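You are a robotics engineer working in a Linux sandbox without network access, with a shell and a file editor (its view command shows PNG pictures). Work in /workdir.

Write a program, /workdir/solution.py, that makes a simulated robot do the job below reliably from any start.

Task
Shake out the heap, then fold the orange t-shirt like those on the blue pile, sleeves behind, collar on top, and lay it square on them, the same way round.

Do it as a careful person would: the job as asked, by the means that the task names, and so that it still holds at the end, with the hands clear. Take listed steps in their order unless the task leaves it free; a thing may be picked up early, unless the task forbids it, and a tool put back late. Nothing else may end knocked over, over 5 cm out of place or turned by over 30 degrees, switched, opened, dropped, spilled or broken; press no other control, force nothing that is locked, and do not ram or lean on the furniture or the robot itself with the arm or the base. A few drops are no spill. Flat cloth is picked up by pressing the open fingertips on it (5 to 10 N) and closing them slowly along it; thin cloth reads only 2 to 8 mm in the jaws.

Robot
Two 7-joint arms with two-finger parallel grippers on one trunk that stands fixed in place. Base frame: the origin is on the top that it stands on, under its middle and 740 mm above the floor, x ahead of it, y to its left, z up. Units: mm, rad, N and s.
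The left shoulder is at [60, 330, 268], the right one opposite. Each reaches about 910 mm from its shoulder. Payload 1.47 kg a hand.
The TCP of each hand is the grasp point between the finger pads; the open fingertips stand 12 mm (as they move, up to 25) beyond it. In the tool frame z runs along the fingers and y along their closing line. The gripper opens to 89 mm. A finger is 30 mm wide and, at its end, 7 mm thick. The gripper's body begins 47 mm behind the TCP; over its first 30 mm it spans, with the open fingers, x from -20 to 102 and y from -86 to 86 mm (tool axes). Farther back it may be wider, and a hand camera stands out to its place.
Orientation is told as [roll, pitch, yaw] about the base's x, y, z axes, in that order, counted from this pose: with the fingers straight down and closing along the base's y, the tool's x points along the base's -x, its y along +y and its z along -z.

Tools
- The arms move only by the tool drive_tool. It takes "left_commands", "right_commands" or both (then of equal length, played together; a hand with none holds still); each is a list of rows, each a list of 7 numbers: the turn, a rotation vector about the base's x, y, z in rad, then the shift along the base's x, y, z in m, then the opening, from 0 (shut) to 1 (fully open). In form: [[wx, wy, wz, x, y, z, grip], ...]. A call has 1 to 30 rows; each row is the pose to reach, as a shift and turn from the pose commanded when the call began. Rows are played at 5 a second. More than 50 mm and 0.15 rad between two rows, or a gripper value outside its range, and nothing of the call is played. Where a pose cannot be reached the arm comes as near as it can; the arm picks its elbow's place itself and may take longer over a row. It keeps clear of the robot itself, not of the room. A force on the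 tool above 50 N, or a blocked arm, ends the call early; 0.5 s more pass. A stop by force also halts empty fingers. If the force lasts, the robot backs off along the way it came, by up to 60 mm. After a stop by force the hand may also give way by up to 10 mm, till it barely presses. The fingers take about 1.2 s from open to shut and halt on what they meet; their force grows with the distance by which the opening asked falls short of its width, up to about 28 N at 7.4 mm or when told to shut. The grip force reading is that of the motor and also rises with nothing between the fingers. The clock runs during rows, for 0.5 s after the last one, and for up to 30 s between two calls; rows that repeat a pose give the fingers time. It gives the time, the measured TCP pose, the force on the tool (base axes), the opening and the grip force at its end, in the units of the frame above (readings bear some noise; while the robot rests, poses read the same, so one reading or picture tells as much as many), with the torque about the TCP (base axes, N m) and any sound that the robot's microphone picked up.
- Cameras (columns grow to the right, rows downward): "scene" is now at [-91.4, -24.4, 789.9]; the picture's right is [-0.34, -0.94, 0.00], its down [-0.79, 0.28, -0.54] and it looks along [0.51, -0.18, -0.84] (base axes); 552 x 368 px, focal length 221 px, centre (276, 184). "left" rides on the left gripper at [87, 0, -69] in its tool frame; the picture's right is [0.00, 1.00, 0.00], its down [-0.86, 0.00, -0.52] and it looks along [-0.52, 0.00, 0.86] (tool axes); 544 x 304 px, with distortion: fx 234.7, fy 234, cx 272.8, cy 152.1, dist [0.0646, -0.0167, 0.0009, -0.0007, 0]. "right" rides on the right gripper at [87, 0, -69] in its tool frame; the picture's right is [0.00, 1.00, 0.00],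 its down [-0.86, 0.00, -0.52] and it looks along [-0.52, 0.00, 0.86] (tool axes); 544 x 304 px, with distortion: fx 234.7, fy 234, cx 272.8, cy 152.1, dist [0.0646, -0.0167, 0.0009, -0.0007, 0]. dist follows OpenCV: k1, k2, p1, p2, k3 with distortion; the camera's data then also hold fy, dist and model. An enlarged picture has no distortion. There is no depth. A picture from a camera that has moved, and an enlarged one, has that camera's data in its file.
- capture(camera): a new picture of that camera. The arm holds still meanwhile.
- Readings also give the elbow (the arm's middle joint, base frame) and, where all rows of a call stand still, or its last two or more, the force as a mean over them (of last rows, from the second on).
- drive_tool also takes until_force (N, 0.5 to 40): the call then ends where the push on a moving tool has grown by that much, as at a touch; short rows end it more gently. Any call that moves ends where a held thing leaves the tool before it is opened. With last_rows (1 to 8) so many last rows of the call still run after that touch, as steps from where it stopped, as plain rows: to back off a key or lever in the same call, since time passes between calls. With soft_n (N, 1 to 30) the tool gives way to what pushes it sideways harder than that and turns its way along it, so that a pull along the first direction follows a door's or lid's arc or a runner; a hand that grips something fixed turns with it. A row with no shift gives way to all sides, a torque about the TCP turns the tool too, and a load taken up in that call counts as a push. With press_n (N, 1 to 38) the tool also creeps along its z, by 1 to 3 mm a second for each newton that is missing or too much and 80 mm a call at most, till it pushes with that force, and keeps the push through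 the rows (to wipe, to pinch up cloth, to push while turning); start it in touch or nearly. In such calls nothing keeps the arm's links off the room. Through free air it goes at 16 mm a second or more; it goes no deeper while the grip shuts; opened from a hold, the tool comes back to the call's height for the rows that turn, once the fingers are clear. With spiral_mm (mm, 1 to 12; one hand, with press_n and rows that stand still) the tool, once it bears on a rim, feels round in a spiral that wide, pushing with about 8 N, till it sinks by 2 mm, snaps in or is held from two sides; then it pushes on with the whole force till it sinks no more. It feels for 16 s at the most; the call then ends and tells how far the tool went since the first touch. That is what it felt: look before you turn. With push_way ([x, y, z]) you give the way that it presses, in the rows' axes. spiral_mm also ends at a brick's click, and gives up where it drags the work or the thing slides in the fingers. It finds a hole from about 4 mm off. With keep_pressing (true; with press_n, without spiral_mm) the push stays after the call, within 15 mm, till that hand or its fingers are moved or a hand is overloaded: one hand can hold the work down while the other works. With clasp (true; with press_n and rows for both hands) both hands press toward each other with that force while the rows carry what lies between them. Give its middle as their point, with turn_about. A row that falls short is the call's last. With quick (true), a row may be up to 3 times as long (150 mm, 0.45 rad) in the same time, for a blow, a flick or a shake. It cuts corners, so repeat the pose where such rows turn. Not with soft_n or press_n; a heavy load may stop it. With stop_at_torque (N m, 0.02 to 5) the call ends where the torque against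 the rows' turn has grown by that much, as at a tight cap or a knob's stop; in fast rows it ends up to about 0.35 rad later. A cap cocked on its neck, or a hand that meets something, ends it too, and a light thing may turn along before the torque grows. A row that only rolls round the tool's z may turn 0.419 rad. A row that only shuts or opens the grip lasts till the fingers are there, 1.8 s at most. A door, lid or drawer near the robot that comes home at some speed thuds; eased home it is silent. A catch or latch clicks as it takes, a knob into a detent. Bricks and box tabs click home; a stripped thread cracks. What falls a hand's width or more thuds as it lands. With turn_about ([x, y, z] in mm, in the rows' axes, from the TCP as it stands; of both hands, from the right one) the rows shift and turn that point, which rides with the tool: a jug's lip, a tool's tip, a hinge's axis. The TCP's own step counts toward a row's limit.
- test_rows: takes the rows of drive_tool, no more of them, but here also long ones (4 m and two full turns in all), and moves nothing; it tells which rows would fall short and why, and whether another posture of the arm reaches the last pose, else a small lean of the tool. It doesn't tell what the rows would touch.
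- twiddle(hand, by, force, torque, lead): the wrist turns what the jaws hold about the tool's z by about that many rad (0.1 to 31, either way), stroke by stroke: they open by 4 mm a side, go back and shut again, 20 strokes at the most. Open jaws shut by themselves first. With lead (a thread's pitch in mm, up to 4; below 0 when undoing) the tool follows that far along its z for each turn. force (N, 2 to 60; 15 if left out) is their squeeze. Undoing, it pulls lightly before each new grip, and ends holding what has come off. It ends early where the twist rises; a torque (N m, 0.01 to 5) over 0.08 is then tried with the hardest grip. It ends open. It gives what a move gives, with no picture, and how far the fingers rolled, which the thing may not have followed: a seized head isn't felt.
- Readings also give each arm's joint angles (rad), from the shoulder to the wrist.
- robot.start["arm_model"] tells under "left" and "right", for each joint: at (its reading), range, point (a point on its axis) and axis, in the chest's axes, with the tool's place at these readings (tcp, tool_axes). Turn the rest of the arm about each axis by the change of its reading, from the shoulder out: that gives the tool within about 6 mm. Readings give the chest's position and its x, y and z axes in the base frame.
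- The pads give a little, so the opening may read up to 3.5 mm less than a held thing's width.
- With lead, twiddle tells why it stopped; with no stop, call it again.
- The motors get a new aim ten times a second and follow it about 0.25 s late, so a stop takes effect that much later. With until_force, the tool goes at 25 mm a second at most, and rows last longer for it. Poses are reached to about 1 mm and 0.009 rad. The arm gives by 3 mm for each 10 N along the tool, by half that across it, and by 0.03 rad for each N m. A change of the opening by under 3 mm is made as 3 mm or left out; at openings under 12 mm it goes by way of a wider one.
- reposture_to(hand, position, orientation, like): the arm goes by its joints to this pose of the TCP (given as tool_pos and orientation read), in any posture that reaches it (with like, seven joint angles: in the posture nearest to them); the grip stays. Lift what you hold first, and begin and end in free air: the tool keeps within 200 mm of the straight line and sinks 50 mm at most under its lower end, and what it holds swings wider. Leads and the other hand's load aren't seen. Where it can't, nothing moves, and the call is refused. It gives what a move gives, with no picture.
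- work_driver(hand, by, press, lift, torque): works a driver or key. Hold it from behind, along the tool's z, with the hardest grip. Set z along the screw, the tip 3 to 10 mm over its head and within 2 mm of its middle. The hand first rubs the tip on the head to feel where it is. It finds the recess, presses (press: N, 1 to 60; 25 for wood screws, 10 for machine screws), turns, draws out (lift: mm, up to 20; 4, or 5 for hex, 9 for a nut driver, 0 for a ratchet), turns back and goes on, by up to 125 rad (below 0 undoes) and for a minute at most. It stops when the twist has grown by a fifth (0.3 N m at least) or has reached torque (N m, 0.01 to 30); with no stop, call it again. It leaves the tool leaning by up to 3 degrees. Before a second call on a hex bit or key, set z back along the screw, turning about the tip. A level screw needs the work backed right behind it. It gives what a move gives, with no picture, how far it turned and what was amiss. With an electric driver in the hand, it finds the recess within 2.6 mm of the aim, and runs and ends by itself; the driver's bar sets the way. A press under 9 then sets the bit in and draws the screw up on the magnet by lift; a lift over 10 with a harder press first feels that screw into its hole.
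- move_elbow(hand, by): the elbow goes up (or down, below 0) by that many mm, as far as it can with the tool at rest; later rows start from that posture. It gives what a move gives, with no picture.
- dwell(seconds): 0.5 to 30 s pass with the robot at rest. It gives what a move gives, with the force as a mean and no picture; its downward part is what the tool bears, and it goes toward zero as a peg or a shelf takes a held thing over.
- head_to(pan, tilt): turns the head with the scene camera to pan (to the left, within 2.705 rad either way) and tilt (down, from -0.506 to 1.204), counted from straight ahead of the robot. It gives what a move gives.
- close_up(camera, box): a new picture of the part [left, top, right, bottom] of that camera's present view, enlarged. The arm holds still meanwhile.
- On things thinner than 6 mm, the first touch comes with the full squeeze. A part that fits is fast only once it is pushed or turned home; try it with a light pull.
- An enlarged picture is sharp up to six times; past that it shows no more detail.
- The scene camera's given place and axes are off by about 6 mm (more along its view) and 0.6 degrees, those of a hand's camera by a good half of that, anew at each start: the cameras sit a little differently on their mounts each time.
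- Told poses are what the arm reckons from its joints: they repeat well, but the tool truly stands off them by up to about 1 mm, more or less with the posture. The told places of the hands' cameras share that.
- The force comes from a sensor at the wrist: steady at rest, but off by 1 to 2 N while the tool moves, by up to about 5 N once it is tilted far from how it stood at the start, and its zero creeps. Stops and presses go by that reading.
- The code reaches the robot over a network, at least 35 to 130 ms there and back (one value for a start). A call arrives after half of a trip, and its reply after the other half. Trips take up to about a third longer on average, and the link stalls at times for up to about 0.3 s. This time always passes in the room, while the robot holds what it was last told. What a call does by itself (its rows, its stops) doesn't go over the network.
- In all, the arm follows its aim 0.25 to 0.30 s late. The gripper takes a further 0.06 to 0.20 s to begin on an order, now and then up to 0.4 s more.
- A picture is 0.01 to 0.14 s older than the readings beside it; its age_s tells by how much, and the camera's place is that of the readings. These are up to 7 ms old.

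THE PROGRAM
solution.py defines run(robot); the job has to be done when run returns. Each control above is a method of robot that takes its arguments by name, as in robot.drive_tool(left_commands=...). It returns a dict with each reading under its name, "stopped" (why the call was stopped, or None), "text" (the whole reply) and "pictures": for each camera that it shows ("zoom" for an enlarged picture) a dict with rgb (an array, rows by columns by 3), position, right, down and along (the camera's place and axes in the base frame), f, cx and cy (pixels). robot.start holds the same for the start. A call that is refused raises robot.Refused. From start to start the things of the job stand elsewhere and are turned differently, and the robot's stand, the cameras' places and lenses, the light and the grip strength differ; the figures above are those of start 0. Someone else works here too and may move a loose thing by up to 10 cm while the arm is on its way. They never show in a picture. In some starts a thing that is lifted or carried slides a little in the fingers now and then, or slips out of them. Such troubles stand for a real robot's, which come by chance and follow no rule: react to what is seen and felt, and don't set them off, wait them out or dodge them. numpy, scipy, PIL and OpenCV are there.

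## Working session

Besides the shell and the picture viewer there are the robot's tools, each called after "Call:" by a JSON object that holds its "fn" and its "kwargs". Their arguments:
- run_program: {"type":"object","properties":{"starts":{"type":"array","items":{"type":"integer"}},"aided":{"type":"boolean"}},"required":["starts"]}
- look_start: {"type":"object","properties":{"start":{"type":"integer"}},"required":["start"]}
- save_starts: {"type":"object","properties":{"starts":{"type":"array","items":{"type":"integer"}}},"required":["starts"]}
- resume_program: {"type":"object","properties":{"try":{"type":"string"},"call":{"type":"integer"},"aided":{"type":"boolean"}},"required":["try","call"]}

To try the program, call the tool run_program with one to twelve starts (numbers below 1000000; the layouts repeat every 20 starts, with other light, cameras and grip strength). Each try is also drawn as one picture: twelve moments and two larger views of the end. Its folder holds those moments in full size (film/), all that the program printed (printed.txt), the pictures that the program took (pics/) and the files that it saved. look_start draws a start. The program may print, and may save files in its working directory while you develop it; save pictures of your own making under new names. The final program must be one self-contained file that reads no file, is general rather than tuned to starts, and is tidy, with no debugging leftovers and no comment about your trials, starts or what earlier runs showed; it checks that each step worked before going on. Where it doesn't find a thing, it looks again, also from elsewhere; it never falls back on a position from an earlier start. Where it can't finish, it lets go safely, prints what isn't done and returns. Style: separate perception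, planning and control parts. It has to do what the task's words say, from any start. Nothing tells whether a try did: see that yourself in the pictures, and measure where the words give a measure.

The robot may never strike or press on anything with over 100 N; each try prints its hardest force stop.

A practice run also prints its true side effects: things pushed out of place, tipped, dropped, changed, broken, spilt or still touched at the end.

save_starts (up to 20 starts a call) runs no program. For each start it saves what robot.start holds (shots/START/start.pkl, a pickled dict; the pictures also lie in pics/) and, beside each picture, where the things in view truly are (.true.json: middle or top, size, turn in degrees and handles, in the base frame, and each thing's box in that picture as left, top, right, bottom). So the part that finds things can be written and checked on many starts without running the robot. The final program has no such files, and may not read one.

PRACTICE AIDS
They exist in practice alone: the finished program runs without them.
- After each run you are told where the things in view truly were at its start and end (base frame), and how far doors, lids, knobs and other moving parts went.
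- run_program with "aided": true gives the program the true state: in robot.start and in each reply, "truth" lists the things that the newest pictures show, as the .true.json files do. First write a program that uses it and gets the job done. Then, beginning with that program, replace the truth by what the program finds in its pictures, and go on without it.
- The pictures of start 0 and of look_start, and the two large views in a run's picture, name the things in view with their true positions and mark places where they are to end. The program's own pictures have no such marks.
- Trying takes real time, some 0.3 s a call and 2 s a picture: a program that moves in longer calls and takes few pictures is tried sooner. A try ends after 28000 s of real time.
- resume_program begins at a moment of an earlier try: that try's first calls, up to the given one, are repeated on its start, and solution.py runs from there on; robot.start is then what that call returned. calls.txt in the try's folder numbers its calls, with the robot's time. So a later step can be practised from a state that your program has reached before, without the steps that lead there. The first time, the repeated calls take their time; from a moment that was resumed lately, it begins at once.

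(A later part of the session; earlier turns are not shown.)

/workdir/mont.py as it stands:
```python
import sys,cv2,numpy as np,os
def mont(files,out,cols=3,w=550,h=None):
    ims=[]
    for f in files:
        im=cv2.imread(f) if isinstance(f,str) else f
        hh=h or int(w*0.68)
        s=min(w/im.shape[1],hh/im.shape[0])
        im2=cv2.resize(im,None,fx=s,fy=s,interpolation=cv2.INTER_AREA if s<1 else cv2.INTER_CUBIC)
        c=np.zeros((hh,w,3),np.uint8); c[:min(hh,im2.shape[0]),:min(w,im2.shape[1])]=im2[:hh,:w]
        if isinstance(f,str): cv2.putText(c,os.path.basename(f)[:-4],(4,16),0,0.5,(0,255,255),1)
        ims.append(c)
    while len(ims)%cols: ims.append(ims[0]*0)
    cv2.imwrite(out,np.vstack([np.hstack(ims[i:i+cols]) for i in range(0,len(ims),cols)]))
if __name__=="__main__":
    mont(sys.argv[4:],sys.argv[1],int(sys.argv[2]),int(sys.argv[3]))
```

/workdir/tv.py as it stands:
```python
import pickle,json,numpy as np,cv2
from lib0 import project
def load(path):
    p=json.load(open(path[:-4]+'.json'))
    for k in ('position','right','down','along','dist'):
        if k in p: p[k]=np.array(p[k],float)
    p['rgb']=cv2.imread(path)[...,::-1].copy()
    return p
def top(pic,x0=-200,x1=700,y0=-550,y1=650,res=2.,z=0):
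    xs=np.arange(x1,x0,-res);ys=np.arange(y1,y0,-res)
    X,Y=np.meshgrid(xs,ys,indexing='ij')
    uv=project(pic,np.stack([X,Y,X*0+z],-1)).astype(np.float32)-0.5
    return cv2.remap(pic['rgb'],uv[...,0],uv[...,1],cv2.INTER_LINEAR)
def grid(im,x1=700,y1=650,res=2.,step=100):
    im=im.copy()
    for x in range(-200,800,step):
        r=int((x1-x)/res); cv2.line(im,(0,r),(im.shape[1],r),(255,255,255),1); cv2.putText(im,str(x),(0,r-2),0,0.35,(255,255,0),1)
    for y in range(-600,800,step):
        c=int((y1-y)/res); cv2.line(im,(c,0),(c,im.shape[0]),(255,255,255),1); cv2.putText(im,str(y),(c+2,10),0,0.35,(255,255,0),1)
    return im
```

```bash
cd /workdir && cat src/job.py src/dbg.py src/dbg2.py src/var.py
```

```text
class Job:
    """The steps of the task. Each begins with a fresh look at the shirt."""

    def __init__(self, robot):
        self.arms = Arms(robot)
        self.eyes = Eyes(self.arms)
        self.hands = Hands(self.arms, self.eyes)
        self.pile = self.eyes.pile()
        self.last_hold = None
        self.step = self.spread

    @property
    def far_edge(self):
        return self.eyes.edges[0]

    def lane(self, outline=SHIRT, margin=25.0):
        return free_lane(self.pile, outline, self.far_edge - 430, margin)

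    def start_over(self, reason):
        self.step, self.last_hold = self.spread, None
        raise Trouble(reason)

    def spread(self, cloth):
        """Lifts the shirt by two places, shakes it and lays it out, until it lies flat and face down."""
        flat, folded = fit_shirt(cloth, self.far_edge)
        show(self, cloth, "spread", [flat, folded])  #DBG
        if self.last_hold and lies_ready(cloth, flat, self.lane(), self.far_edge):
            self.step = self.fold_left
            return self.step(cloth)
        if folded.score < 0.84:
            cloth = self.eyes.heap(cloth)
        hold, grips = next_hold(cloth, folded, self.last_hold, self.far_edge)
        show(self, cloth, hold, [], grips)  #DBG
        hands = self.hands
        hands.pinch(cloth, grips, PI / 2, most_wrong=0.3 if hold == "tips" else 0.15)
        self.last_hold = hold
        middle, _, span = hands.line()
        lane = self.lane()
        hands.carry([(*middle[:2], 120), (380, max(lane, -100), 480)], PI / 2, span if hold == "tips" else span - 15)
        if hold == "tips":
            hands.shake((0, 0, 120))
        hands.stretch(540 if hold == "tips" else span + 20)
        hands.shake((100, 0, 0) if hold == "hem" else (0, 0, 90))
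        hang(self, hold)  #DBG
        path = lay_path(hold, lane, self.far_edge)
        hands.carry(path)
        hands.release(unit(np.subtract(path[-1], path[-2])[:2]), 44)

    def fold_side(self, cloth, frame, sign):
        grips, way, radii = side_fold(cloth, frame, sign, self.pile.width / 2)
        show(self, cloth, "side", [], grips, radii)  #DBG
        self.hands.pinch(cloth, grips)
        self.hands.turn_over(way, radii, P["short"])

    def fold_left(self, cloth):
        flat, _ = fit_shirt(cloth, self.far_edge)
        if not lies_ready(cloth, flat, self.lane(), self.far_edge):
            self.start_over("the shirt does not lie flat")
        self.fold_side(cloth, flat.frame, 1)
        self.step = self.fold_right

    def fold_right(self, cloth):
        _, shape = fit_shirt(cloth, self.far_edge)
        show(self, cloth, "left folded", [shape])  #DBG
        if shape.score < 0.86 or abs(wrap(shape.frame.angle)) > 0.35:
            self.start_over("the left side is not folded straight")
        frame = shape.frame
        lane = self.lane(clipped(SHIRT, np.array([0.0, 1.0]), self.pile.width / 2), 20)
        if frame.origin[1] < lane - 50:
            grips = [Grip(frame.place((a, 68)), frame.along, 30) for a in (330, 60)]
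            self.hands.slide(grips, (0, lane - frame.origin[1]))
            return
        self.fold_side(cloth, frame, -1)
        self.step = self.drape if P["end"] == "B" else self.fold_half

    def strip(self, cloth):
        box = Box(cloth.outline, 0.0)
        show(self, cloth, "strip", [], [], [box.length, box.width, box.fill * 100])  #DBG
        detail(self, cloth)  #DBG
        if abs(box.width - self.pile.width) > 50 or box.length < 390:
            self.start_over("the sides are not folded straight")
        return box

    def fold_half(self, cloth):
        box = self.strip(cloth)
        grips = end_grips(cloth, box, -1, 12, 40)
        show(self, cloth, "half", [], grips)  #DBG
        self.hands.pinch(cloth, grips)
        self.hands.turn_over(box.frame.along, [(420 - 2 * (12 + grips[0].drag())) / 2] * 2, 0.1)
        self.step = self.stack

    def stack(self, cloth):
        box = Box(cloth.outline, 0.0)
        detail(self, cloth)  #DBG
        self.pile = self.eyes.pile()
        grips = end_grips(cloth, box, 1, 14, 46)
        show(self, cloth, "packet", [], grips, [box.length, box.width, box.fill * 100])  #DBG
        hands, frame, top = self.hands, self.pile.frame, self.pile.top + TIP
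        hands.pinch(cloth, grips, frame.angle + PI / 2, level=8)
        held = 17 + 14 + grips[0].drag()
        hanging = box.length - held
        end = held - box.length / 2
        middle = hands.line()[0]
        lifted = middle[:2] - box.frame.along * hanging * 0.8
        hands.carry([(*lifted, TIP + hanging), (*lifted, top + hanging + 70)], step=35)
        hang(self, "packet")  #DBG
        hands.carry([(*frame.place((end + hanging + 35, 0)), top + hanging + 50)], frame.angle + PI / 2, step=35, hold=3)
        hang(self, "over", self.pile)  #DBG
        hands.carry([(*frame.place((end + s, 0)), top + h) for s, h in ((hanging + 15, hanging + 5), (25, 28), (0, 18))], step=25)
        hang(self, "down", self.pile)  #DBG
        hands.release(-frame.along)
        self.step = self.check

    def drape(self, cloth):
        box = self.strip(cloth)
        self.pile = self.eyes.pile()
        grips = end_grips(cloth, box, 1, 12, 42)
        show(self, cloth, "drape", [], grips)  #DBG
        hands, frame, top = self.hands, self.pile.frame, self.pile.top + TIP
        hands.pinch(cloth, grips, frame.angle + PI / 2, level=3)
        held = 19 + 12 + grips[0].drag()
        hanging = SHIRT_LENGTH - held
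        fold = 114.0
        end = held - fold
        hem = fold - (hanging - (fold - end) - 8)
        middle = hands.line()[0]
        lifted = middle[:2] - box.frame.along * hanging * 0.6
        hands.carry([(*lifted, TIP + hanging * 0.7), (*lifted, top + hanging + 40)], step=35)
        hang(self, "strip")  #DBG
        hands.carry([(*frame.place((hem - 20, 0)), top + hanging + 30)], frame.angle + PI / 2, step=35, hold=4)
        hang(self, "over", self.pile)  #DBG
        rest = hanging - (fold + 10 - hem)
        hands.carry([(*frame.place((s, 0)), top + h) for s, h in ((hem, hanging), (fold + 10, rest + 5))], step=25)
        hang(self, "turn", self.pile)  #DBG
        hands.carry([(*frame.place((s, 0)), top + h) for s, h in ((fold - 50, rest - 15), (end + 45, 75), (end, 20))], step=25)
        hang(self, "down", self.pile)  #DBG
        hands.release(-frame.along)
        self.step = self.check

    def check(self, _):
        frame = self.pile.frame
        picture = self.eyes.from_above("left", frame.origin, 420)
        cloth = Cloth(Map(picture, self.pile.top + 10, 190), self.eyes.edges)
        box = Box(cloth.outline, frame.angle)
        log("  RESULT", frame.local(box.frame.origin).round(), round(np.degrees(box.frame.angle - frame.angle)), round(box.length), round(box.width), round(box.fill, 2))  #DBG
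        self.arms.park()
        hang(self, "end", self.pile, 60)  #DBG
        self.step = None


def run(robot):
    job = Job(robot)
    for _ in range(11):
        try:
            job.step(job.eyes.cloth() if job.step != job.check else None)
        except Trouble as trouble:
            log("  TROUBLE", trouble)  #DBG
            print(str(trouble)[:60])  #DBG
            try:
                job.hands.let_go(job.lane())
            except Trouble as trouble:
                log("  TROUBLE 2", trouble)  #DBG
                job.hands.both(dict(w=45))
        if job.step is None:
            return
    print("not done")
import time, os, re, pickle
LOG = open("log.txt", "a")
def log(*a):
    print(*a, file=LOG, flush=True)
def variant():
    return int(re.findall(r"start(\d+)", os.getcwd())[0])
def log_call(s, name, r, t):
    s.n = getattr(s, "n", 0) + 1
    f = lambda v: " ".join(f"{x:.0f}" for x in v)
    g = lambda v: " ".join(f"{x:.1f}" for x in v)
    log(f"[{s.n}] {name} t={r.get('time')} real={time.time()-t:.0f}", (r.get('stopped') or "")[:110],
        *[f"|{h[0]} {f(r[h+'_tool_pos'])} F {g(r[h+'_ft_force'])} w{r[h+'_width']} q {g(r[h+'_joint angles'])}" for h in HANDS if h+'_tool_pos' in r],
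        *[f"{k}:{r[k]}" for k in r if "sound" in k or "short" in k])
    if r.get("truth"): s.truth = r["truth"]
def truth_of(s, name="orange"):
    L = [t for t in getattr(s, "truth", []) if name in t["name"]]
    return max(L, key=lambda t: t["centre"][2]) if L else None
def tlog(s, tag):
    t = truth_of(s)
    if t: log("  TRUTH", tag, np.array(t["own_corners"]).astype(int).tolist(), "neck", t.get("neck"), "open", t["lies_open"], "top", t["top_z"], {k: v for k, v in t.items() if k not in ("name", "centre", "corners", "own_corners", "neck", "lies_open", "top_z", "box")})
    t = truth_of(s, "blue")
    if t: log("  PILE", t["centre"], t["yaw"])

P = {}
def show(job, cloth, tag, shapes=(), grips=(), nums=()):
    im = cloth.rgb[..., ::-1].copy()
    for s, col in zip(shapes, ((0, 255, 0), (255, 255, 0))):
        for p in s.parts():
            if len(p) > 2: cv2.polylines(im, [cells_of(p)], True, col, 1)
    for g, col in zip(grips, ((255, 0, 0), (0, 255, 255))):
        for sg in (1, -1):
            q = g.place + sg * g.closing * (g.opening / 2 + 3)
            cv2.line(im, cells_of(q + 15 * perp(g.closing)).tolist(), cells_of(q - 15 * perp(g.closing)).tolist(), col, 2)
    im = cv2.flip(im[20:320, 20:400], -1).copy()
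    txt = " ".join([f"{s.score:.3f}" for s in shapes] + [f"{v:.0f}" for v in nums])
    cv2.putText(im, txt, (2, 294), 0, 0.5, (255, 255, 255), 1)
    job.k = getattr(job, "k", 0) + 1
    cv2.imwrite(f"d{job.k:02d}_{tag.replace(' ', '_')}.png", im)
    log("  SHOW", job.k, tag, txt, *[np.round([*s.frame.origin, np.degrees(wrap(s.frame.angle)), np.degrees(s.values[3]), s.values[4]]) for s in shapes], "print", area_of(cloth.print))
    if shapes or nums: tlog(job.arms, tag)
def keep(job, tag, pic):
    job.k = getattr(job, "k", 0) + 1
    cv2.imwrite(f"d{job.k:02d}_{tag.replace(' ', '_')}.png", pic["rgb"][..., ::-1])
def hang(job, tag, pile=None, top=None):
    m = job.hands.line()[0]; c = m[:2] if pile is None else pile.frame.origin
    r = 170 if pile is not None or job.hands.line()[2] < 200 else 260
    keep(job, "h_" + tag, job.eyes.enlarged([(c[0] + i * 110, c[1] + j * r, z) for i in (-1.4, 1) for j in (-1, 1) for z in (0, top or m[2])]))
    tlog(job.arms, tag)
def detail(job, cloth):
    lo, hi = cloth.outline.min(0) - 20, cloth.outline.max(0) + 20
    keep(job, "detail", job.eyes.enlarged([(x, y, 0) for x in (lo[0], hi[0]) for y in (lo[1], hi[1])]))
_run = run
def run(robot):
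    import traceback
    v = variant() // 20 % 6
    for k, vals in VARIANTS.items(): P[k] = vals[v % len(vals)]
    log("wall", time.strftime("%H:%M:%S"), P)
    try: _run(robot)
    except Exception as e:
        log(traceback.format_exc()); print("CRASH", repr(e)[:80])
    log("wall", time.strftime("%H:%M:%S"))
VARIANTS = dict(end="BABABA", short=[0, 0, 0.45, 0.45, 0, 0.45], inset=[10, 3, 10, 3, 3, 10])
```

```bash
cd /workdir && cat lg.sh; sh lg.sh 011_start112 200 | head -150; ls runs/011_start112 runs/011_start0; cat build.py; cat sheet.py; cat mock.py
```

```text
grep -v -e capture -e close_up runs/$1/log.txt | sed -E 's/drive_tool //; s/ F [-0-9.]+ [-0-9.]+ / Fz/g' | cut -c1-${2:-200}
wall 19:53:34 {'end': 'A', 'short': 0.45, 'inset': 10}
[1] t=1.9 real=3  |l 380 481 300 Fz-0.2 w88.9 q -0.1 -0.4 -0.3 2.2 -0.1 1.3 -1.5 |r 380 -480 300 Fz-0.4 w88.9 q -0.7 -0.4 0.2 2.2 0.1 1.3 1.5
[2] head_to t=3.3 real=1  |l 380 481 300 Fz-0.2 w88.9 q -0.1 -0.4 -0.3 2.2 -0.1 1.3 -1.5 |r 380 -480 300 Fz-0.3 w88.9 q -0.7 -0.4 0.2 2.2 0.1 1.3 1.5
[6] t=5.2 real=2  |l 419 214 304 Fz0.0 w88.9 q 0.3 -0.3 -0.2 2.1 0.3 1.4 -2.0 |r 380 -480 300 Fz-0.4 w88.9 q -0.7 -0.4 0.2 2.2 0.1 1.3 1.5
[8] t=6.5 real=2  |l 380 136 323 Fz-0.2 w88.9 q 0.4 -0.4 0.1 2.1 0.1 1.4 -1.6 |r 380 -480 300 Fz0.0 w88.9 q -0.7 -0.4 0.2 2.2 0.1 1.3 1.5
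  pile [400. 182.] 61 184 221 39
[10] t=9.1 real=3  |l 381 478 300 Fz-0.2 w88.9 q -0.1 -0.4 -0.3 2.2 -0.1 1.3 -1.5 |r 380 -480 300 Fz-0.4 w88.9 q -0.7 -0.4 0.2 2.2 0.1 1.3 1.5
  SHOW 1 spread 0.350 0.544 [ 333. -181.   15.    0.  400.] [ 719. -203.  151.  270.    0.] print 0.0
  TRUTH spread [[471, -115, 1], [399, -124, 1], [343, -21, 1], [447, -196, 1]] neck [308.0, -97.0, 5.0] open 0.2 top 111.0 {}
  PILE [401.0, 180.0, 31.0] 61.0
[12] t=12.0 real=3  |l 381 479 300 Fz0.3 w88.9 q -0.1 -0.4 -0.3 2.2 -0.1 1.3 -1.5 |r 342 -80 334 Fz-0.5 w88.9 q -0.4 -0.6 1.0 2.0 0.1 1.5 1.5
  SHOW 2 tips  print 0.0
[14] t=14.4 real=3  |l 340 -19 130 Fz-0.1 w54.8 q 0.4 0.1 0.5 2.3 -0.0 0.8 -0.6 |r 453 -197 130 Fz-0.1 w54.3 q -0.5 -0.1 0.9 2.4 0.1 0.8 1.3
  shift left [-2.  2.] 0.021
  shift right [-0. -2.] 0.018
[17] t=16.8 real=13  |l 339 -16 30 Fz-0.2 w54.8 q 0.4 0.3 0.4 2.3 -0.3 0.5 -0.5 |r 452 -199 30 Fz0.1 w54.3 q -0.4 0.3 0.7 2.4 -0.4 0.5 1.7
[18] t=21.6 real=62  |l 341 -18 26 Fz6.7 w3.5 q 0.4 0.3 0.4 2.3 -0.3 0.5 -0.4 |r 455 -198 29 Fz5.7 w4.8 q -0.4 0.3 0.7 2.4 -0.4 0.5 1.7
[19] t=24.3 real=50  |l 377 8 476 Fz-0.4 w3.5 q 0.4 0.1 0.5 1.2 -0.0 1.9 -1.3 |r 377 -207 477 Fz-0.5 w4.4 q -0.6 -0.4 0.6 1.6 0.3 1.9 1.7
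[20] t=26.0 real=27  |l 378 8 478 Fz-0.7 w3.5 q 0.4 0.1 0.5 1.2 -0.0 1.9 -1.3 |r 377 -207 478 Fz-0.7 w4.4 q -0.6 -0.4 0.6 1.6 0.3 1.9 1.7
[21] t=31.8 real=59 stopped in row 4 (left hand): the force on the tool changed by as much as was asked; the commanded pose now li |l 377 127 477 Fz-0.3 w3.5 q 0.2 -0.2 0.3 1.5 0.1 1.8 -1.6 |r 377 -32
[22] t=32.6 real=7  |l 380 123 481 Fz-0.4 w3.5 q 0.2 -0.2 0.3 1.5 0.1 1.8 -1.6 |r 380 -323 480 Fz-0.6 w4.4 q -0.6 -0.5 0.4 1.7 0.2 1.9 1.4
[23] t=34.1 real=16  |l 380 123 482 Fz-0.2 w3.5 q 0.2 -0.2 0.3 1.5 0.1 1.8 -1.6 |r 380 -322 481 Fz-0.3 w4.4 q -0.6 -0.4 0.4 1.7 0.2 1.9 1.4
  TRUTH tips [[386, -263, 198], [380, 34, 208], [377, 116, 470], [379, -319, 453]] neck [374.0, -113.0, 361.0] open 0.12 top 487.0 {}
[25] t=38.5 real=47  |l 536 71 77 Fz-0.6 w3.5 q 0.2 0.5 0.3 1.9 -0.2 0.8 -1.5 |r 536 -373 75 Fz-0.2 w4.4 q -0.5 0.3 0.5 2.2 -0.2 0.7 1.7
[26] t=41.3 real=16  |l 558 72 174 Fz-0.5 w43.6 q 0.2 0.4 0.3 1.7 -0.1 1.1 -1.5 |r 558 -373 175 Fz-0.2 w44.4 q -0.5 0.2 0.5 2.0 -0.1 1.0 1.6
[27] t=43.3 real=3  |l 380 481 300 Fz-0.6 w43.6 q -0.3 -0.4 -0.1 2.2 -0.1 1.3 -1.5 |r 380 -481 300 Fz-0.1 w44.4 q -0.8 -0.4 0.3 2.2 0.1 1.3 1.1
  SHOW 4 spread 0.910 0.967 [ 344. -176.    2.    0.  400.] [ 346. -177.    2.    2.   51.] print 0.0
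  TRUTH spread [[382, -310, 1], [352, -15, 2], [563, 77, 14], [573, -357, 6]] neck [465.0, -148.0, 6.0] open 0.6 top 32.0 {}
  PILE [401.0, 180.0, 31.0] 61.0
  SHOW 5 hem  print 0.0
[29] t=46.4 real=4  |l 361 14 220 Fz0.0 w43.6 q 0.1 -0.1 0.7 2.2 0.1 1.1 -0.8 |r 374 -337 220 Fz-0.3 w41.1 q -0.0 -0.5 -0.0 2.6 -0.0 1.1 -1.3
[30] t=47.8 real=2  |l 359 -45 130 Fz0.0 w43.6 q 0.1 0.2 0.8 2.1 -0.2 0.9 -0.5 |r 372 -319 131 Fz-0.1 w41.1 q 0.1 -0.4 -0.0 2.7 -0.0 0.8 -1.6
  shift left [-2. 16.] 0.049
  shift right [-0.  6.] 0.013
  edges (576.0, -426.0) [-1.923e+00  3.403e+00  5.775e+00  7.000e-03  2.000e-03  5.000e-03]
[33] t=49.6 real=5  |l 357 -28 30 Fz-0.3 w43.6 q 0.2 0.4 0.6 2.2 -0.4 0.6 -0.3 |r 373 -313 30 Fz0.2 w41.1 q 0.1 -0.1 -0.0 2.8 -0.0 0.4 -1.6
[34] t=58.2 real=76  |l 359 -29 28 Fz7.2 w8.4 q 0.3 0.4 0.6 2.2 -0.4 0.6 -0.3 |r 376 -313 27 Fz7.4 w5.9 q 0.1 -0.0 -0.0 2.8 -0.0 0.4 -1.6
[35] t=60.9 real=36  |l 378 36 478 Fz-0.4 w4.4 q 0.0 -0.0 0.7 1.3 0.0 1.8 -0.8 |r 378 -235 479 Fz-0.6 w5.3 q 0.2 -0.4 0.1 1.7 0.0 1.9 -1.3
[36] t=62.2 real=12  |l 377 52 478 Fz-0.4 w4.4 q 0.0 -0.1 0.7 1.4 0.0 1.8 -0.9 |r 377 -252 478 Fz-0.4 w5.3 q 0.2 -0.4 0.0 1.7 0.0 1.9 -1.4
[37] t=63.0 real=6  |l 378 50 478 Fz-0.4 w4.4 q 0.0 -0.1 0.7 1.4 0.0 1.8 -0.9 |r 377 -249 478 Fz-0.2 w5.3 q 0.2 -0.4 0.1 1.7 0.0 1.9 -1.3
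[38] t=64.4 real=15  |l 374 48 480 Fz-0.2 w4.4 q -0.0 -0.1 0.7 1.4 0.0 1.8 -0.9 |r 375 -249 481 Fz-0.4 w5.3 q 0.2 -0.4 0.1 1.7 0.0 1.9 -1.3
  TRUTH hem [[376, -245, 461], [376, 64, 453], [363, 77, 156], [449, -243, 165]] neck [346.0, -94.0, 102.0] open 0.13 top 478.0 {}
[40] t=68.7 real=44  |l 268 -70 119 Fz-0.4 w4.4 q 0.3 0.1 0.8 2.3 -0.1 0.8 -0.4 |r 267 -369 118 Fz0.0 w5.3 q -0.0 -0.6 -0.2 2.9 -0.1 1.1 -1.7
[41] t=70.8 real=17  |l 245 -70 219 Fz-0.6 w44.4 q 0.3 -0.1 0.8 2.2 0.1 1.1 -0.5 |r 245 -369 219 Fz-0.2 w44.0 q -0.0 -0.7 -0.1 2.6 -0.1 1.6 -1.7
[42] t=73.6 real=5  |l 378 481 298 Fz-0.2 w44.4 q -0.2 -0.4 -0.2 2.2 -0.1 1.3 -1.5 |r 377 -480 298 Fz-0.2 w44.0 q -0.2 -0.4 -0.2 2.2 -0.1 1.3 -1.5
  SHOW 7 spread 0.696 0.861 [ 220. -228.    2.    0.  400.] [ 218. -221.   -2.    3.   58.] print 0.0
  TRUTH spread [[224, -363, 7], [238, -74, 2], [446, -44, 8], [502, -372, 7]] neck [505.0, -223.0, 2.0] open 0.61 top 45.0 {}
  PILE [401.0, 180.0, 31.0] 61.0
  SHOW 8 shoulders  print 0.0
[44] t=76.5 real=4  |l 484 -54 131 Fz-0.3 w44.4 q 0.4 0.5 0.4 1.7 -0.2 1.0 -0.7 |r 498 -367 130 Fz-0.2 w44.0 q 0.0 0.0 -0.1 2.3 -0.0 0.8 -1.6
  shift left [-4. 10.] 0.027
  shift right [ 2. -2.] 0.025
  edges (576.0, -426.0) [-3.5630e+00  4.6890e+00  1.0712e+01  5.0000e-03  5.0000e-03  9.0000e-03]
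[47] t=78.1 real=7  |l 480 -43 30 Fz0.4 w44.4 q 0.4 0.6 0.4 1.8 -0.3 0.7 -0.7 |r 500 -370 31 Fz0.3 w44.0 q 0.0 0.3 -0.1 2.4 0.0 0.5 -1.7
[48] t=82.3 real=45  |l 481 -45 29 Fz5.8 w4.8 q 0.4 0.6 0.4 1.8 -0.3 0.7 -0.7 |r 501 -369 29 Fz6.3 w4.4 q -0.0 0.3 -0.1 2.4 0.0 0.5 -1.7
[49] t=85.2 real=36  |l 379 57 476 Fz-0.7 w4.8 q 0.2 -0.1 0.4 1.4 0.0 1.8 -1.0 |r 378 -255 478 Fz-0.3 w4.4 q 0.1 -0.4 0.1 1.7 0.0 1.8 -1.3
[50] t=86.5 real=10  |l 379 75 477 Fz-0.6 w4.8 q 0.2 -0.1 0.4 1.4 0.0 1.8 -1.0 |r 378 -273 478 Fz-0.3 w4.4 q 0.1 -0.4 0.1 1.7 0.0 1.8 -1.3
[51] t=87.3 real=5  |l 379 71 477 Fz-0.6 w4.8 q 0.2 -0.1 0.4 1.4 0.0 1.8 -1.0 |r 378 -269 478 Fz-0.5 w4.4 q 0.1 -0.4 0.1 1.7 0.0 1.8 -1.3
[52] t=89.5 real=18  |l 379 71 475 Fz-0.4 w4.8 q 0.2 -0.1 0.4 1.4 0.0 1.8 -1.0 |r 379 -269 477 Fz-0.1 w4.4 q 0.1 -0.4 0.0 1.7 0.0 1.8 -1.3
  TRUTH shoulders [[351, -243, 134], [375, 62, 137], [375, 70, 437], [379, -272, 458]] neck [444.0, -66.0, 352.0] open 0.23 top 475.0 {}
[54] t=94.8 real=48  |l 524 -51 31 Fz3.8 w4.8 q 0.3 0.7 0.4 1.6 -0.4 0.8 -0.7 |r 523 -390 29 Fz4.9 w4.0 q 0.1 0.4 -0.3 2.2 0.2 0.6 -1.7
[55] t=97.6 real=21  |l 545 -49 128 Fz-0.4 w43.6 q 0.3 0.6 0.5 1.5 -0.3 1.1 -0.8 |r 544 -389 131 Fz0.3 w44.0 q 0.1 0.2 -0.3 2.1 0.1 0.8 -1.7
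[56] t=99.6 real=3  |l 379 482 296 Fz-0.6 w43.6 q -0.4 -0.4 -0.0 2.3 -0.0 1.3 -1.6 |r 378 -480 298 Fz0.0 w44.0 q -0.0 -0.5 -0.4 2.3 -0.2 1.3 -1.4
  SHOW 10 spread 0.766 0.877 [ 193. -226.    3.    0.  400.] [ 355. -374.   91.   -0.   93.] print 0.0
  TRUTH spread [[207, -377, 11], [217, -69, 2], [513, -50, 8], [533, -393, 4]] neck [496.0, -188.0, 2.0] open 0.68 top 57.0 {}
  PILE [401.0, 180.0, 31.0] 61.0
  SHOW 11 hem  print 0.0
[58] t=103.9 real=7  |l 228 -373 131 Fz-0.1 w43.6 q -1.7 -0.9 3.0 1.0 0.1 1.1 1.3 |r 520 -380 130 Fz0.2 w41.1 q 0.0 0.1 -0.1 2.2 0.0 0.8 -0.1
  shift left [-0.  2.] 0.035
  shift right [-0. -0.] 0.016
  edges (576.0, -424.0) [-3.406e+00  4.947e+00  9.152e+00  6.000e-03  4.000e-03  8.000e-03]
[61] t=104.8 real=1 stopped in row 1 (left hand): the arm was blocked (arm near the other arm); the commanded pose is now the meas |l 228 -373 130 Fz-1.2 w43.6 q -1.7 -0.9 3.0 1.0 0.1 1.1 1.3 |r 520 -
  TROUBLE stopped in row 1 (left hand): the arm was blocked (arm near the other arm); the commanded pose is now the measured one
[62] t=105.9 real=2  |l 228 -373 171 Fz-0.1 w43.6 q -1.7 -0.9 2.9 1.0 0.2 1.1 1.2 |r 521 -380 171 Fz-0.2 w45.1 q 0.0 0.0 -0.1 2.2 0.0 0.9 -0.1
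[63] t=108.3 real=4  |l 379 480 299 Fz-0.3 w43.6 q -2.0 1.1 2.2 2.2 -0.8 1.8 0.3 |r 380 -480 300 Fz0.3 w45.1 q -0.1 -0.4 -0.3 2.2 -0.1 1.3 -0.3
[64] reposture_to t=111.6 real=4  |l 379 479 299 Fz-0.3 w43.6 q -0.4 -0.4 -0.0 2.2 -0.0 1.3 -0.4 |r 381 -480 300 Fz0.3 w45.1 q -0.1 -0.4 -0.3 2.2 -0.1 1.3 -0.3
[65] t=112.6 real=2  |l 380 480 300 Fz-0.4 w43.6 q -0.4 -0.4 -0.1 2.2 -0.0 1.3 -0.5 |r 380 -480 300 Fz0.0 w45.1 q -0.1 -0.4 -0.3 2.2 -0.1 1.3 -0.3
  SHOW 12 spread 0.764 0.874 [ 196. -220.    2.    0.  400.] [ 356. -370.   91.   -0.   90.] print 0.0
  TRUTH spread [[207, -377, 11], [217, -69, 2], [513, -50, 8], [533, -393, 4]] neck [496.0, -188.0, 2.0] open 0.68 top 57.0 {}
  PILE [401.0, 180.0, 31.0] 61.0
  SHOW 13 hem  print 0.0
[67] t=116.1 real=4  |l 242 -371 130 Fz-0.2 w43.6 q 0.9 1.1 0.8 0.9 -0.7 1.2 1.6 |r 520 -378 130 Fz0.0 w42.0 q 0.0 0.1 -0.1 2.2 0.0 0.8 -0.1
  shift left [-12.  -2.] 0.02
  shift right [-0. -0.] 0.018
  edges (576.0, -398.0) [-5.5760e+00  4.9910e+00  1.4637e+01  7.0000e-03  6.0000e-03  8.0000e-03]
[70] t=117.7 real=5  |l 230 -373 30 Fz-0.2 w40.7 q 1.0 1.2 0.7 1.0 -0.8 1.1 1.6 |r 520 -378 30 Fz0.6 w42.5 q -0.0 0.3 -0.1 2.3 0.1 0.6 -0.1
[71] t=121.3 real=41  |l 232 -374 28 Fz6.8 w2.4 q 1.0 1.2 0.7 0.9 -0.8 1.1 1.6 |r 523 -377 29 Fz7.1 w5.9 q -0.0 0.3 -0.1 2.3 0.1 0.5 -0.1
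[72] t=125.3 real=40  |l 378 39 476 Fz0.0 w2.4 q -0.6 0.5 1.9 1.3 -0.5 1.9 -0.4 |r 378 -239 478 Fz-0.4 w5.3 q 0.0 -0.4 0.2 1.7 0.1 1.8 1.8
[73] t=126.6 real=10  |l 379 56 476 Fz-0.7 w2.4 q -0.7 0.5 2.0 1.4 -0.5 2.0 -0.4 |r 378 -256 478 Fz-0.4 w5.3 q -0.0 -0.4 0.2 1.7 0.1 1.8 1.7
[74] t=127.4 real=6  |l 379 53 476 Fz-0.4 w2.4 q -0.7 0.5 2.0 1.4 -0.5 1.9 -0.4 |r 378 -253 478 Fz-0.3 w5.3 q -0.0 -0.4 0.2 1.7 0.1 1.8 1.7
[75] t=129.6 real=19  |l 378 52 477 Fz-0.7 w2.4 q -0.7 0.5 2.0 1.4 -0.5 1.9 -0.5 |r 378 -254 479 Fz-0.1 w5.3 q -0.0 -0.4 0.2 1.7 0.1 1.8 1.7
  TRUTH hem [[374, 78, 453], [353, 80, 145], [343, -174, 40], [376, -265, 455]] neck [325.0, -253.0, 251.0] open 0.14 top 477.0 {}
[77] t=134.5 real=37  |l 269 -68 117 Fz-0.3 w2.4 q -0.3 0.7 1.5 2.2 -0.8 1.0 0.1 |r 268 -373 119 Fz-0.2 w5.3 q -0.2 -0.6 -0.0 2.9 -0.0 1.0 1.4
[78] t=136.5 real=11  |l 247 -67 217 Fz-0.5 w43.6 q -0.5 0.6 1.8 2.1 -0.7 1.3 0.1 |r 246 -373 218 Fz-0.2 w44.0 q -0.2 -0.6 -0.0 2.6 -0.0 1.6 1.4
[79] t=139.3 real=3  |l 379 480 297 Fz-0.1 w43.6 q -1.7 1.5 2.3 2.1 -1.0 2.1 -0.6 |r 377 -481 298 Fz0.2 w44.0 q -0.2 -0.4 -0.2 2.3 -0.1 1.3 1.2
[80] reposture_to t=144.5 real=5  |l 379 480 297 Fz0.0 w43.6 q 0.1 -0.5 -0.4 2.3 -0.2 1.3 -1.4 |r 377 -481 298 Fz0.2 w44.0 q -0.2 -0.4 -0.2 2.3 -0.1 1.3 1.2
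  SHOW 15 spread 0.741 0.890 [ 240. -210.   -2.    0.  400.] [ 240. -216.    4.   23.   43.] print 0.0
  TRUTH spread [[280, -69, 14], [436, -43, 2], [603, -297, -27], [201, -383, 1]] neck [402.0, -376.0, 2.0] open 0.65 top 45.0 {}
  PILE [401.0, 180.0, 31.0] 61.0
  SHOW 16 shoulders  print 0.0
[82] t=148.1 real=4  |l 434 -0 220 Fz0.2 w43.6 q 0.5 0.1 0.2 1.9 -0.0 1.1 -0.7 |r 508 -379 219 Fz0.2 w44.0 q 0.2 -0.1 -0.3 2.1 -0.0 1.1 -1.4
[83] t=150.2 real=2  |l 440 -62 130 Fz-0.3 w43.6 q 0.6 0.4 0.3 1.9 -0.1 0.9 -0.6 |r 524 -367 130 Fz-0.1 w44.0 q 0.2 0.1 -0.3 2.2 0.1 0.8 -1.8
  shift left [ 4. -0.] 0.011
  shift right [ 2. -4.] 0.01
  edges (578.0, -424.0) [-5.8380e+00  5.2410e+00  1.5776e+01  8.0000e-03  5.0000e-03  6.0000e-03]
[86] t=152.7 real=9  |l 444 -62 30 Fz-0.4 w43.6 q 0.6 0.6 0.2 1.9 -0.2 0.7 -0.6 |r 527 -370 30 Fz0.0 w44.0 q 0.2 0.4 -0.3 2.2 0.2 0.6 -1.9
[87] t=160.6 real=81  |l 445 -65 28 Fz7.4 w3.3 q 0.6 0.6 0.2 1.9 -0.2 0.7 -0.6 |r 529 -371 28 Fz6.9 w4.4 q 0.2 0.4 -0.3 2.2 0.2 0.6 -1.9
[88] t=163.6 real=24  |l 379 54 477 Fz-0.6 w3.3 q 0.4 -0.1 0.3 1.4 0.0 1.8 -1.1 |r 378 -250 477 Fz-0.4 w4.0 q 0.3 -0.4 -0.1 1.7 -0.0 1.8 -1.1
[89] t=164.9 real=8  |l 379 71 477 Fz-0.4 w3.3 q 0.4 -0.1 0.3 1.4 0.0 1.8 -1.1 |r 378 -269 477 Fz-0.2 w4.0 q 0.3 -0.4 -0.1 1.7 -0.0 1.8 -1.1
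[90] t=165.7 real=4  |l 379 67 477 Fz-0.7 w3.3 q 0.4 -0.1 0.3 1.4 0.0 1.8 -1.1 |r 378 -265 477 Fz-0.4 w4.0 q 0.3 -0.4 -0.1 1.7 -0.0 1.8 -1.1
[91] t=167.1 real=8  |l 380 68 477 Fz-0.7 w3.3 q 0.4 -0.1 0.3 1.4 0.0 1.8 -1.1 |r 378 -264 476 Fz-0.5 w4.0 q 0.3 -0.4 -0.1 1.7 -0.0 1.8 -1.1
  TRUTH shoulders [[390, 72, 166], [383, 80, 451], [410, -247, 355], [377, -238, 115]] neck [380.0, -281.0, 361.0] open 0.17 top 474.0 {}
[93] t=172.3 real=39  |l 526 -52 29 Fz0.5 w3.3 q 0.4 0.7 0.3 1.6 -0.3 0.8 -0.9 |r 525 -385 30 Fz3.4 w4.0 q 0.4 0.4 -0.5 2.2 0.3 0.6 -1.7
[94] t=174.3 real=15  |l 547 -52 128 Fz-0.4 w43.6 q 0.4 0.6 0.3 1.5 -0.2 1.1 -1.0 |r 546 -385 129 Fz-0.3 w44.4 q 0.4 0.2 -0.6 2.1 0.1 0.9 -1.6
[95] t=176.4 real=2  |l 379 482 297 Fz-0.4 w43.6 q -0.2 -0.4 -0.2 2.2 -0.1 1.3 -1.5 |r 378 -480 297 Fz0.0 w44.4 q 0.3 -0.5 -0.6 2.2 -0.3 1.4 -1.3
  SHOW 18 spread 0.797 0.881 [374.   6. -83.   0. 400.] [378. -33. -87. 351. 134.] print 0.0
  TRUTH spread [[267, -41, 5], [529, -33, 2], [492, -355, 3], [196, -352, 1]] neck [436.0, -397.0, 8.0] open 0.74 top 43.0 {}
  PILE [401.0, 180.0, 31.0] 61.0
  SHOW 19 hem  print 0.0
[97] t=179.4 real=3  |l 267 -53 130 Fz-0.4 w43.6 q -0.6 -0.3 1.6 2.3 0.4 0.9 0.8 |r 518 -42 130 Fz0.2 w41.1 q 0.6 0.3 0.0 1.9 -0.0 0.9 0.5
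  shift left [ 6. -4.] 0.011
  shift right [ 2. -4.] 0.015
  edges (578.0, -426.0) [-3.9500e+00  3.9320e+00  1.2524e+01  9.0000e-03  4.0000e-03  4.0000e-03]
[100] t=181.1 real=4  |l 273 -57 30 Fz-0.1 w43.6 q -1.0 -0.5 2.1 2.3 0.7 0.7 0.6 |r 520 -46 30 Fz-0.2 w41.1 q 0.5 0.5 0.0 2.0 -0.0 0.7 0.5
[101] t=189.1 real=62  |l 274 -59 27 Fz5.9 w4.0 q -1.1 -0.5 2.1 2.3 0.8 0.7 0.6 |r 522 -46 28 Fz6.4 w4.0 q 0.5 0.5 0.0 2.0 -0.0 0.7 0.5
[102] t=192.5 real=28  |l 379 18 478 Fz-0.8 w3.5 q 0.1 0.0 0.7 1.3 -0.0 1.8 -0.8 |r 378 -218 476 Fz-0.8 w3.5 q 0.3 -0.3 -0.0 1.7 0.0 1.8 1.9
[103] t=193.8 real=8  |l 379 36 478 Fz-0.8 w3.5 q 0.0 -0.0 0.7 1.3 0.0 1.8 -0.9 |r 378 -235 477 Fz-0.4 w3.5 q 0.3 -0.4 -0.0 1.7 -0.0 1.8 1.9
[104] t=194.6 real=6  |l 378 32 478 Fz-0.7 w3.5 q 0.0 -0.0 0.7 1.3 0.0 1.8 -0.8 |r 378 -231 477 Fz-0.5 w3.5 q 0.3 -0.4 -0.0 1.7 -0.0 1.8 1.9
[105] t=196.7 real=17  |l 377 31 479 Fz-0.7 w4.0 q -0.0 -0.0 0.8 1.3 0.0 1.8 -0.8 |r 378 -231 477 Fz-0.2 w3.5 q 0.3 -0.4 -0.0 1.7 -0.0 1.8 1.9
  TRUTH hem [[378, 36, 460], [378, -240, 452], [389, -255, 127], [367, 80, 119]] neck [360.0, -110.0, 53.0] open 0.16 top 472.0 {}
[107] t=201.8 real=41  |l 269 -88 118 Fz-0.8 w3.5 q 0.2 0.2 0.9 2.2 -0.2 0.8 -0.3 |r 270 -352 117 Fz-0.1 w3.5 q 0.1 -0.7 -0.3 2.9 -0.2 1.1 1.6
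[108] t=203.8 real=13  |l 247 -88 218 Fz-0.5 w44.4 q 0.2 -0.1 1.0 2.1 0.1 1.1 -0.5 |r 247 -352 217 Fz0.1 w44.0 q 0.2 -0.7 -0.2 2.6 -0.1 1.6 1.6
[109] t=206.6 real=4  |l 379 482 298 Fz-0.4 w44.4 q -0.2 -0.4 -0.2 2.3 -0.1 1.3 -1.5 |r 378 -481 297 Fz0.0 w44.0 q 0.1 -0.5 -0.5 2.2 -0.2 1.3 1.3
  SHOW 21 spread 0.853 0.901 [ 220. -225.    0.    0.  400.] [ 386. -495.   85.  184.  117.] print 2944.0
  TRUTH spread [[270, -81, 18], [300, -364, 20], [474, -418, 0], [445, -58, 1]] neck [596.0, -234.0, -3.0] open 0.75 top 35.0 {}
  PILE [401.0, 180.0, 31.0] 61.0
  SHOW 22 shoulders  print 2944.0
[111] t=209.4 real=4  |l 573 -136 131 Fz-1.1 w44.4 q 0.5 0.9 0.4 1.0 -0.3 1.3 0.8 |r 247 -76 130 Fz-0.1 w44.0 q 0.8 -0.4 0.1 2.7 0.1 0.8 1.0
  shift left [ 4. -8.] 0.021
  shift right [-2.  2.] 0.024
  edges (578.0, -426.0) [-4.9220e+00  4.5000e+00  1.2458e+01  9.0000e-03  2.0000e-03  2.0000e-03]
[114] t=211.2 real=6  |l 577 -144 30 Fz-0.6 w44.4 q 0.6 1.1 0.4 1.0 -0.3 1.1 0.8 |r 245 -74 30 Fz1.6 w44.0 q 0.8 -0.1 0.2 2.8 0.0 0.4 1.0
[115] t=216.0 real=42  |l 579 -147 28 Fz7.6 w4.0 q 0.6 1.1 0.3 1.0 -0.3 1.1 0.8 |r 245 -73 29 Fz6.9 w4.0 q 0.8 -0.1 0.2 2.8 0.0 0.4 1.0
[116] t=220.7 real=41  |l 378 66 475 Fz-0.6 w3.5 q 0.4 -0.1 0.2 1.4 0.0 1.8 2.4 |r 379 -264 479 Fz-0.1 w3.5 q 1.2 -0.5 -0.6 1.7 -0.3 1.9 -1.2
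[117] t=222.2 real=10 stopped in row 1 (left hand): the force on the tool changed by as much as was asked; the commanded pose now li |l 378 80 475 Fz-1.0 w3.5 q 0.4 -0.1 0.2 1.5 0.0 1.8 2.3 |r 379 -27
[118] t=223.8 real=9  |l 379 78 480 Fz-0.8 w3.5 q 0.4 -0.1 0.2 1.4 0.0 1.8 2.4 |r 380 -277 480 Fz0.0 w3.5 q 1.2 -0.5 -0.6 1.7 -0.3 1.9 -1.2
[119] t=226.0 real=15  |l 380 78 478 Fz-0.4 w3.5 q 0.4 -0.1 0.2 1.4 0.0 1.8 2.3 |r 382 -277 480 Fz0.0 w3.5 q 1.2 -0.5 -0.6 1.7 -0.3 1.9 -1.2
  TRUTH shoulders [[378, -245, 476], [453, -207, 183], [407, 53, 138], [358, -27, 340]] neck [359.0, 100.0, 382.0] open 0.14 top 476.0 {}
[121] t=231.3 real=46  |l 526 -43 31 Fz0.3 w3.5 q 0.4 0.7 0.3 1.7 -0.2 0.8 2.5 |r 528 -396 33 Fz3.6 w3.5 q 1.8 -1.0 -1.8 2.1 -1.2 1.1 -1.1
[122] t=234.1 real=16  |l 547 -43 132 Fz-0.6 w44.0 q 0.4 0.6 0.3 1.5 -0.2 1.1 2.5 |r 550 -397 132 Fz0.0 w44.4 q 1.8 -0.9 -1.6 2.0 -1.0 1.3 -1.2
runs/011_start0:
calls.txt
d01_spread.png
d02_tips.png
d03_h_tips.png
d04_spread.png
d05_hem.png
d06_h_hem.png
d07_spread.png
d08_side.png
d09_left_folded.png
d10_side.png
d11_strip.png
d12_detail.png
d13_drape.png
d14_h_strip.png
d15_h_over.png
d16_h_turn.png
d17_h_down.png
d18_h_end.png
film
film.png
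log.txt
pics
printed.txt
solution.py

runs/011_start112:
calls.txt
d01_spread.png
d02_tips.png
d03_h_tips.png
d04_spread.png
d05_hem.png
d06_h_hem.png
d07_spread.png
d08_shoulders.png
d09_h_shoulders.png
d10_spread.png
d11_hem.png
d12_spread.png
d13_hem.png
d14_h_hem.png
d15_spread.png
d16_shoulders.png
d17_h_shoulders.png
d18_spread.png
d19_hem.png
d20_h_hem.png
d21_spread.png
d22_shoulders.png
d23_h_shoulders.png
d24_spread.png
d25_shoulders_again.png
d26_h_shoulders_again.png
d27_spread.png
d28_shoulders.png
d29_h_shoulders.png
d30_spread.png
d31_hem.png
film
film.png
log.txt
pics
printed.txt
solution.py
import sys
parts=sys.argv[1:]
open('/workdir/solution.py','w').write("\n".join(open(f'/workdir/src/{p}.py').read() for p in parts))
import sys,glob
from mont import mont
# sheet.py out cols w dirs... [-f regex]
import re
a=sys.argv[1:]; rx=None
if '-f' in a: i=a.index('-f'); rx=a[i+1]; a=a[:i]
out,cols,w=a[0],int(a[1]),int(a[2]); files=[]
import numpy as np
for d in a[3:]:
    fs=[f for f in sorted(glob.glob(d+'/d[0-9]*.png')) if not rx or re.search(rx,f.split('/')[-1])]
    files+=fs+[np.zeros((10,10,3),np.uint8)]*((-len(fs))%cols)
mont(files,out,cols,w,int(w*0.8))
"""Dry run with a scripted series of drawn shirts: checks row limits, reach and python errors."""
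import sys,os,pickle,numpy as np,importlib.util,shutil,glob
from scipy.spatial.transform import Rotation as Rot
sys.path.insert(0,'/workdir')
import tv
class Refused(Exception): pass
class Mock:
    Refused=Refused
    def __init__(s):
        s.start=pickle.load(open('/workdir/shots/0/start.pkl','rb')); s.t=0
        s.s={k:v for k,v in s.start.items() if k!='pictures'}
    def out(s,**k): s.s['time']=round(s.t,1); return dict(s.s,pictures={},stopped=None,**k)
    def drive_tool(s,quick=False,**k):
        for h in('left','right'):
            rows=k.get(h+'_commands')
            if not rows: continue
            assert 1<=len(rows)<=30
            r=np.array([[0]*7]+rows); mm=3 if quick else 1
            assert np.all(np.linalg.norm(np.diff(r[:,3:6],axis=0),axis=1)<=0.05*mm+1e-9),'shift'
            assert np.all(np.linalg.norm(np.diff(r[:,:3],axis=0),axis=1)<=0.15*mm+1e-9),('turn',np.linalg.norm(np.diff(r[:,:3],axis=0),axis=1))
            s.s[h+'_tool_pos']=list(np.array(s.s[h+'_tool_pos'])+r[-1,3:6]*1000)
            R=Rot.from_rotvec(r[-1,:3])*Rot.from_euler('xyz',s.s[h+'_orientation'])
            s.s[h+'_orientation']=list(R.as_euler('xyz'))
            s.s[h+'_width']=max(4,round(r[-1,6]*88.8,1)); n=len(rows)
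            yaw=s.s[h+'_orientation'][2]; roll=m.wrap(yaw-m.middle_yaw(h,s.s[h+'_tool_pos']))
            f=R.apply([0,0,-1.]); s.s[h+'_joint angles']=[0,0,0,0,0,np.arccos(min(1,-f[2])),roll*(1 if h=='left' else -1)]
        s.t+=0.6+0.2*n; return s.out()
    def capture(s,camera): return dict(stopped=None,pictures={camera:tv.load(D+'003_scene.png')})
    def close_up(s,camera,box): return dict(stopped=None,pictures={'zoom':tv.load(D+'004_zoom.png')})
    def __getattr__(s,n): return lambda **k:s.out()
D='/workdir/runs/007_start108/pics/'
if __name__=='__main__':
    d='/workdir/tmp/mock_start'+sys.argv[1]; shutil.rmtree(d,ignore_errors=True); os.makedirs(d); os.chdir(d)
    sp=importlib.util.spec_from_file_location('sol','/workdir/solution.py'); m=importlib.util.module_from_spec(sp); sp.loader.exec_module(m)
    px,py,pa=[float(v) for v in sys.argv[2:5]] if len(sys.argv)>2 else (375,380,124)
    def pile(self):
        o=m.Frame((px,py),np.radians(pa-90)).place([(-110,60),(-95,92),(110,92),(110,-92),(-95,-92),(-110,-60)]); return m.Pile(o,42.)
    m.Eyes.pile=pile
    m.Eyes.check=lambda self,c,g,w:[x.place for x in g]
    m.Eyes.heap=lambda self,c:(self.from_above('right',c.middle,430),c)[1]
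    class V: pass
    def drawn(self,polys,fish=None):
        v=V(); v.seen=np.ones(m.GRID.shape[:2],bool); v.orange=np.any([m.painted(p) for p in polys if len(p)>2],0); v.white=~v.seen
        if fish is not None: v.white=np.linalg.norm(m.GRID-fish,axis=2)<30
        v.rgb=np.dstack([v.orange*200]*3).astype(np.uint8); c=m.Cloth(v,self.edges); c.by_head=True; return c
    faceup=len(sys.argv)>5
    def script(self):
        y=m.free_lane(pile(0),m.SHIRT,150,25); y2=m.free_lane(pile(0),m.clipped(m.SHIRT,np.array([0,1.]),92),150,20); print('lanes',y,y2)
        yield m.Cloth(m.Map(tv.load(D+'004_zoom.png'),5),self.edges)
        yield drawn(self,m.Shape(520,y,0,0,50).parts())
        if faceup:
            yield drawn(self,m.Shape(385,y,0,np.pi,180).parts(),(440,y))
            yield drawn(self,m.Shape(370,min(-80,y-30)+25,np.pi/2).parts(),(370,y))
        else: yield drawn(self,m.Shape(385,y,0,np.pi,180).parts())
        yield drawn(self,m.Shape(375,y,0).parts())
        if y<y2-50: yield drawn(self,m.Shape(375,y,0,np.pi/2,92).parts()); y=y2
        yield drawn(self,m.Shape(375,y,0,np.pi/2,92).parts())
        strip=m.clipped(m.clipped(m.SHIRT,np.array([0,1.]),92),np.array([0,-1.]),92)
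        yield drawn(self,[strip+(150,y)])
        yield drawn(self,[m.clipped(strip,np.array([-1.,0]),-210)+(130,y)])
    def cloth(self):
        self.arms.park()
        if not hasattr(self,'gen'): self.gen=script(self)
        c=next(self.gen); c.by_head=True; return c
    m.Eyes.cloth=cloth
    def check(self,_): self.step=None
    m.Job.check=check
    R=Mock(); m.run(R); print('mock ok',R.t)
```

```bash
cd /workdir && python3 sheet.py tmp/s112.png 4 400 runs/011_start112 && python3 sheet.py tmp/s0.png 4 400 runs/011_start0; ls runs; nproc; free -g
```

```text
002_start1
003_start3
004_start3
004_start5
005_start0
005_start1
005_start10
005_start11
005_start2
005_start3
005_start4
005_start5
005_start6
005_start7
005_start8
005_start9
006_start0
006_start24
006_start25
006_start46
006_start48
006_start5
007_start108
007_start28
007_start45
007_start68
007_start8
007_start85
008_start0
008_start1
008_start2
008_start3
008_start4
008_start5
008_start6
008_start7
008_start8
008_start9
009_start10
009_start11
009_start12
009_start13
009_start14
009_start15
009_start16
009_start17
009_start18
009_start19
010_start0
010_start112
010_start22
010_start43
010_start66
010_start85
011_start0
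011_start112
011_start22
011_start43
011_start66
011_start85
2
               total        used        free      shared  buff/cache   available
Mem:               3           0           3           0           0           3
Swap:              0           0           0
```

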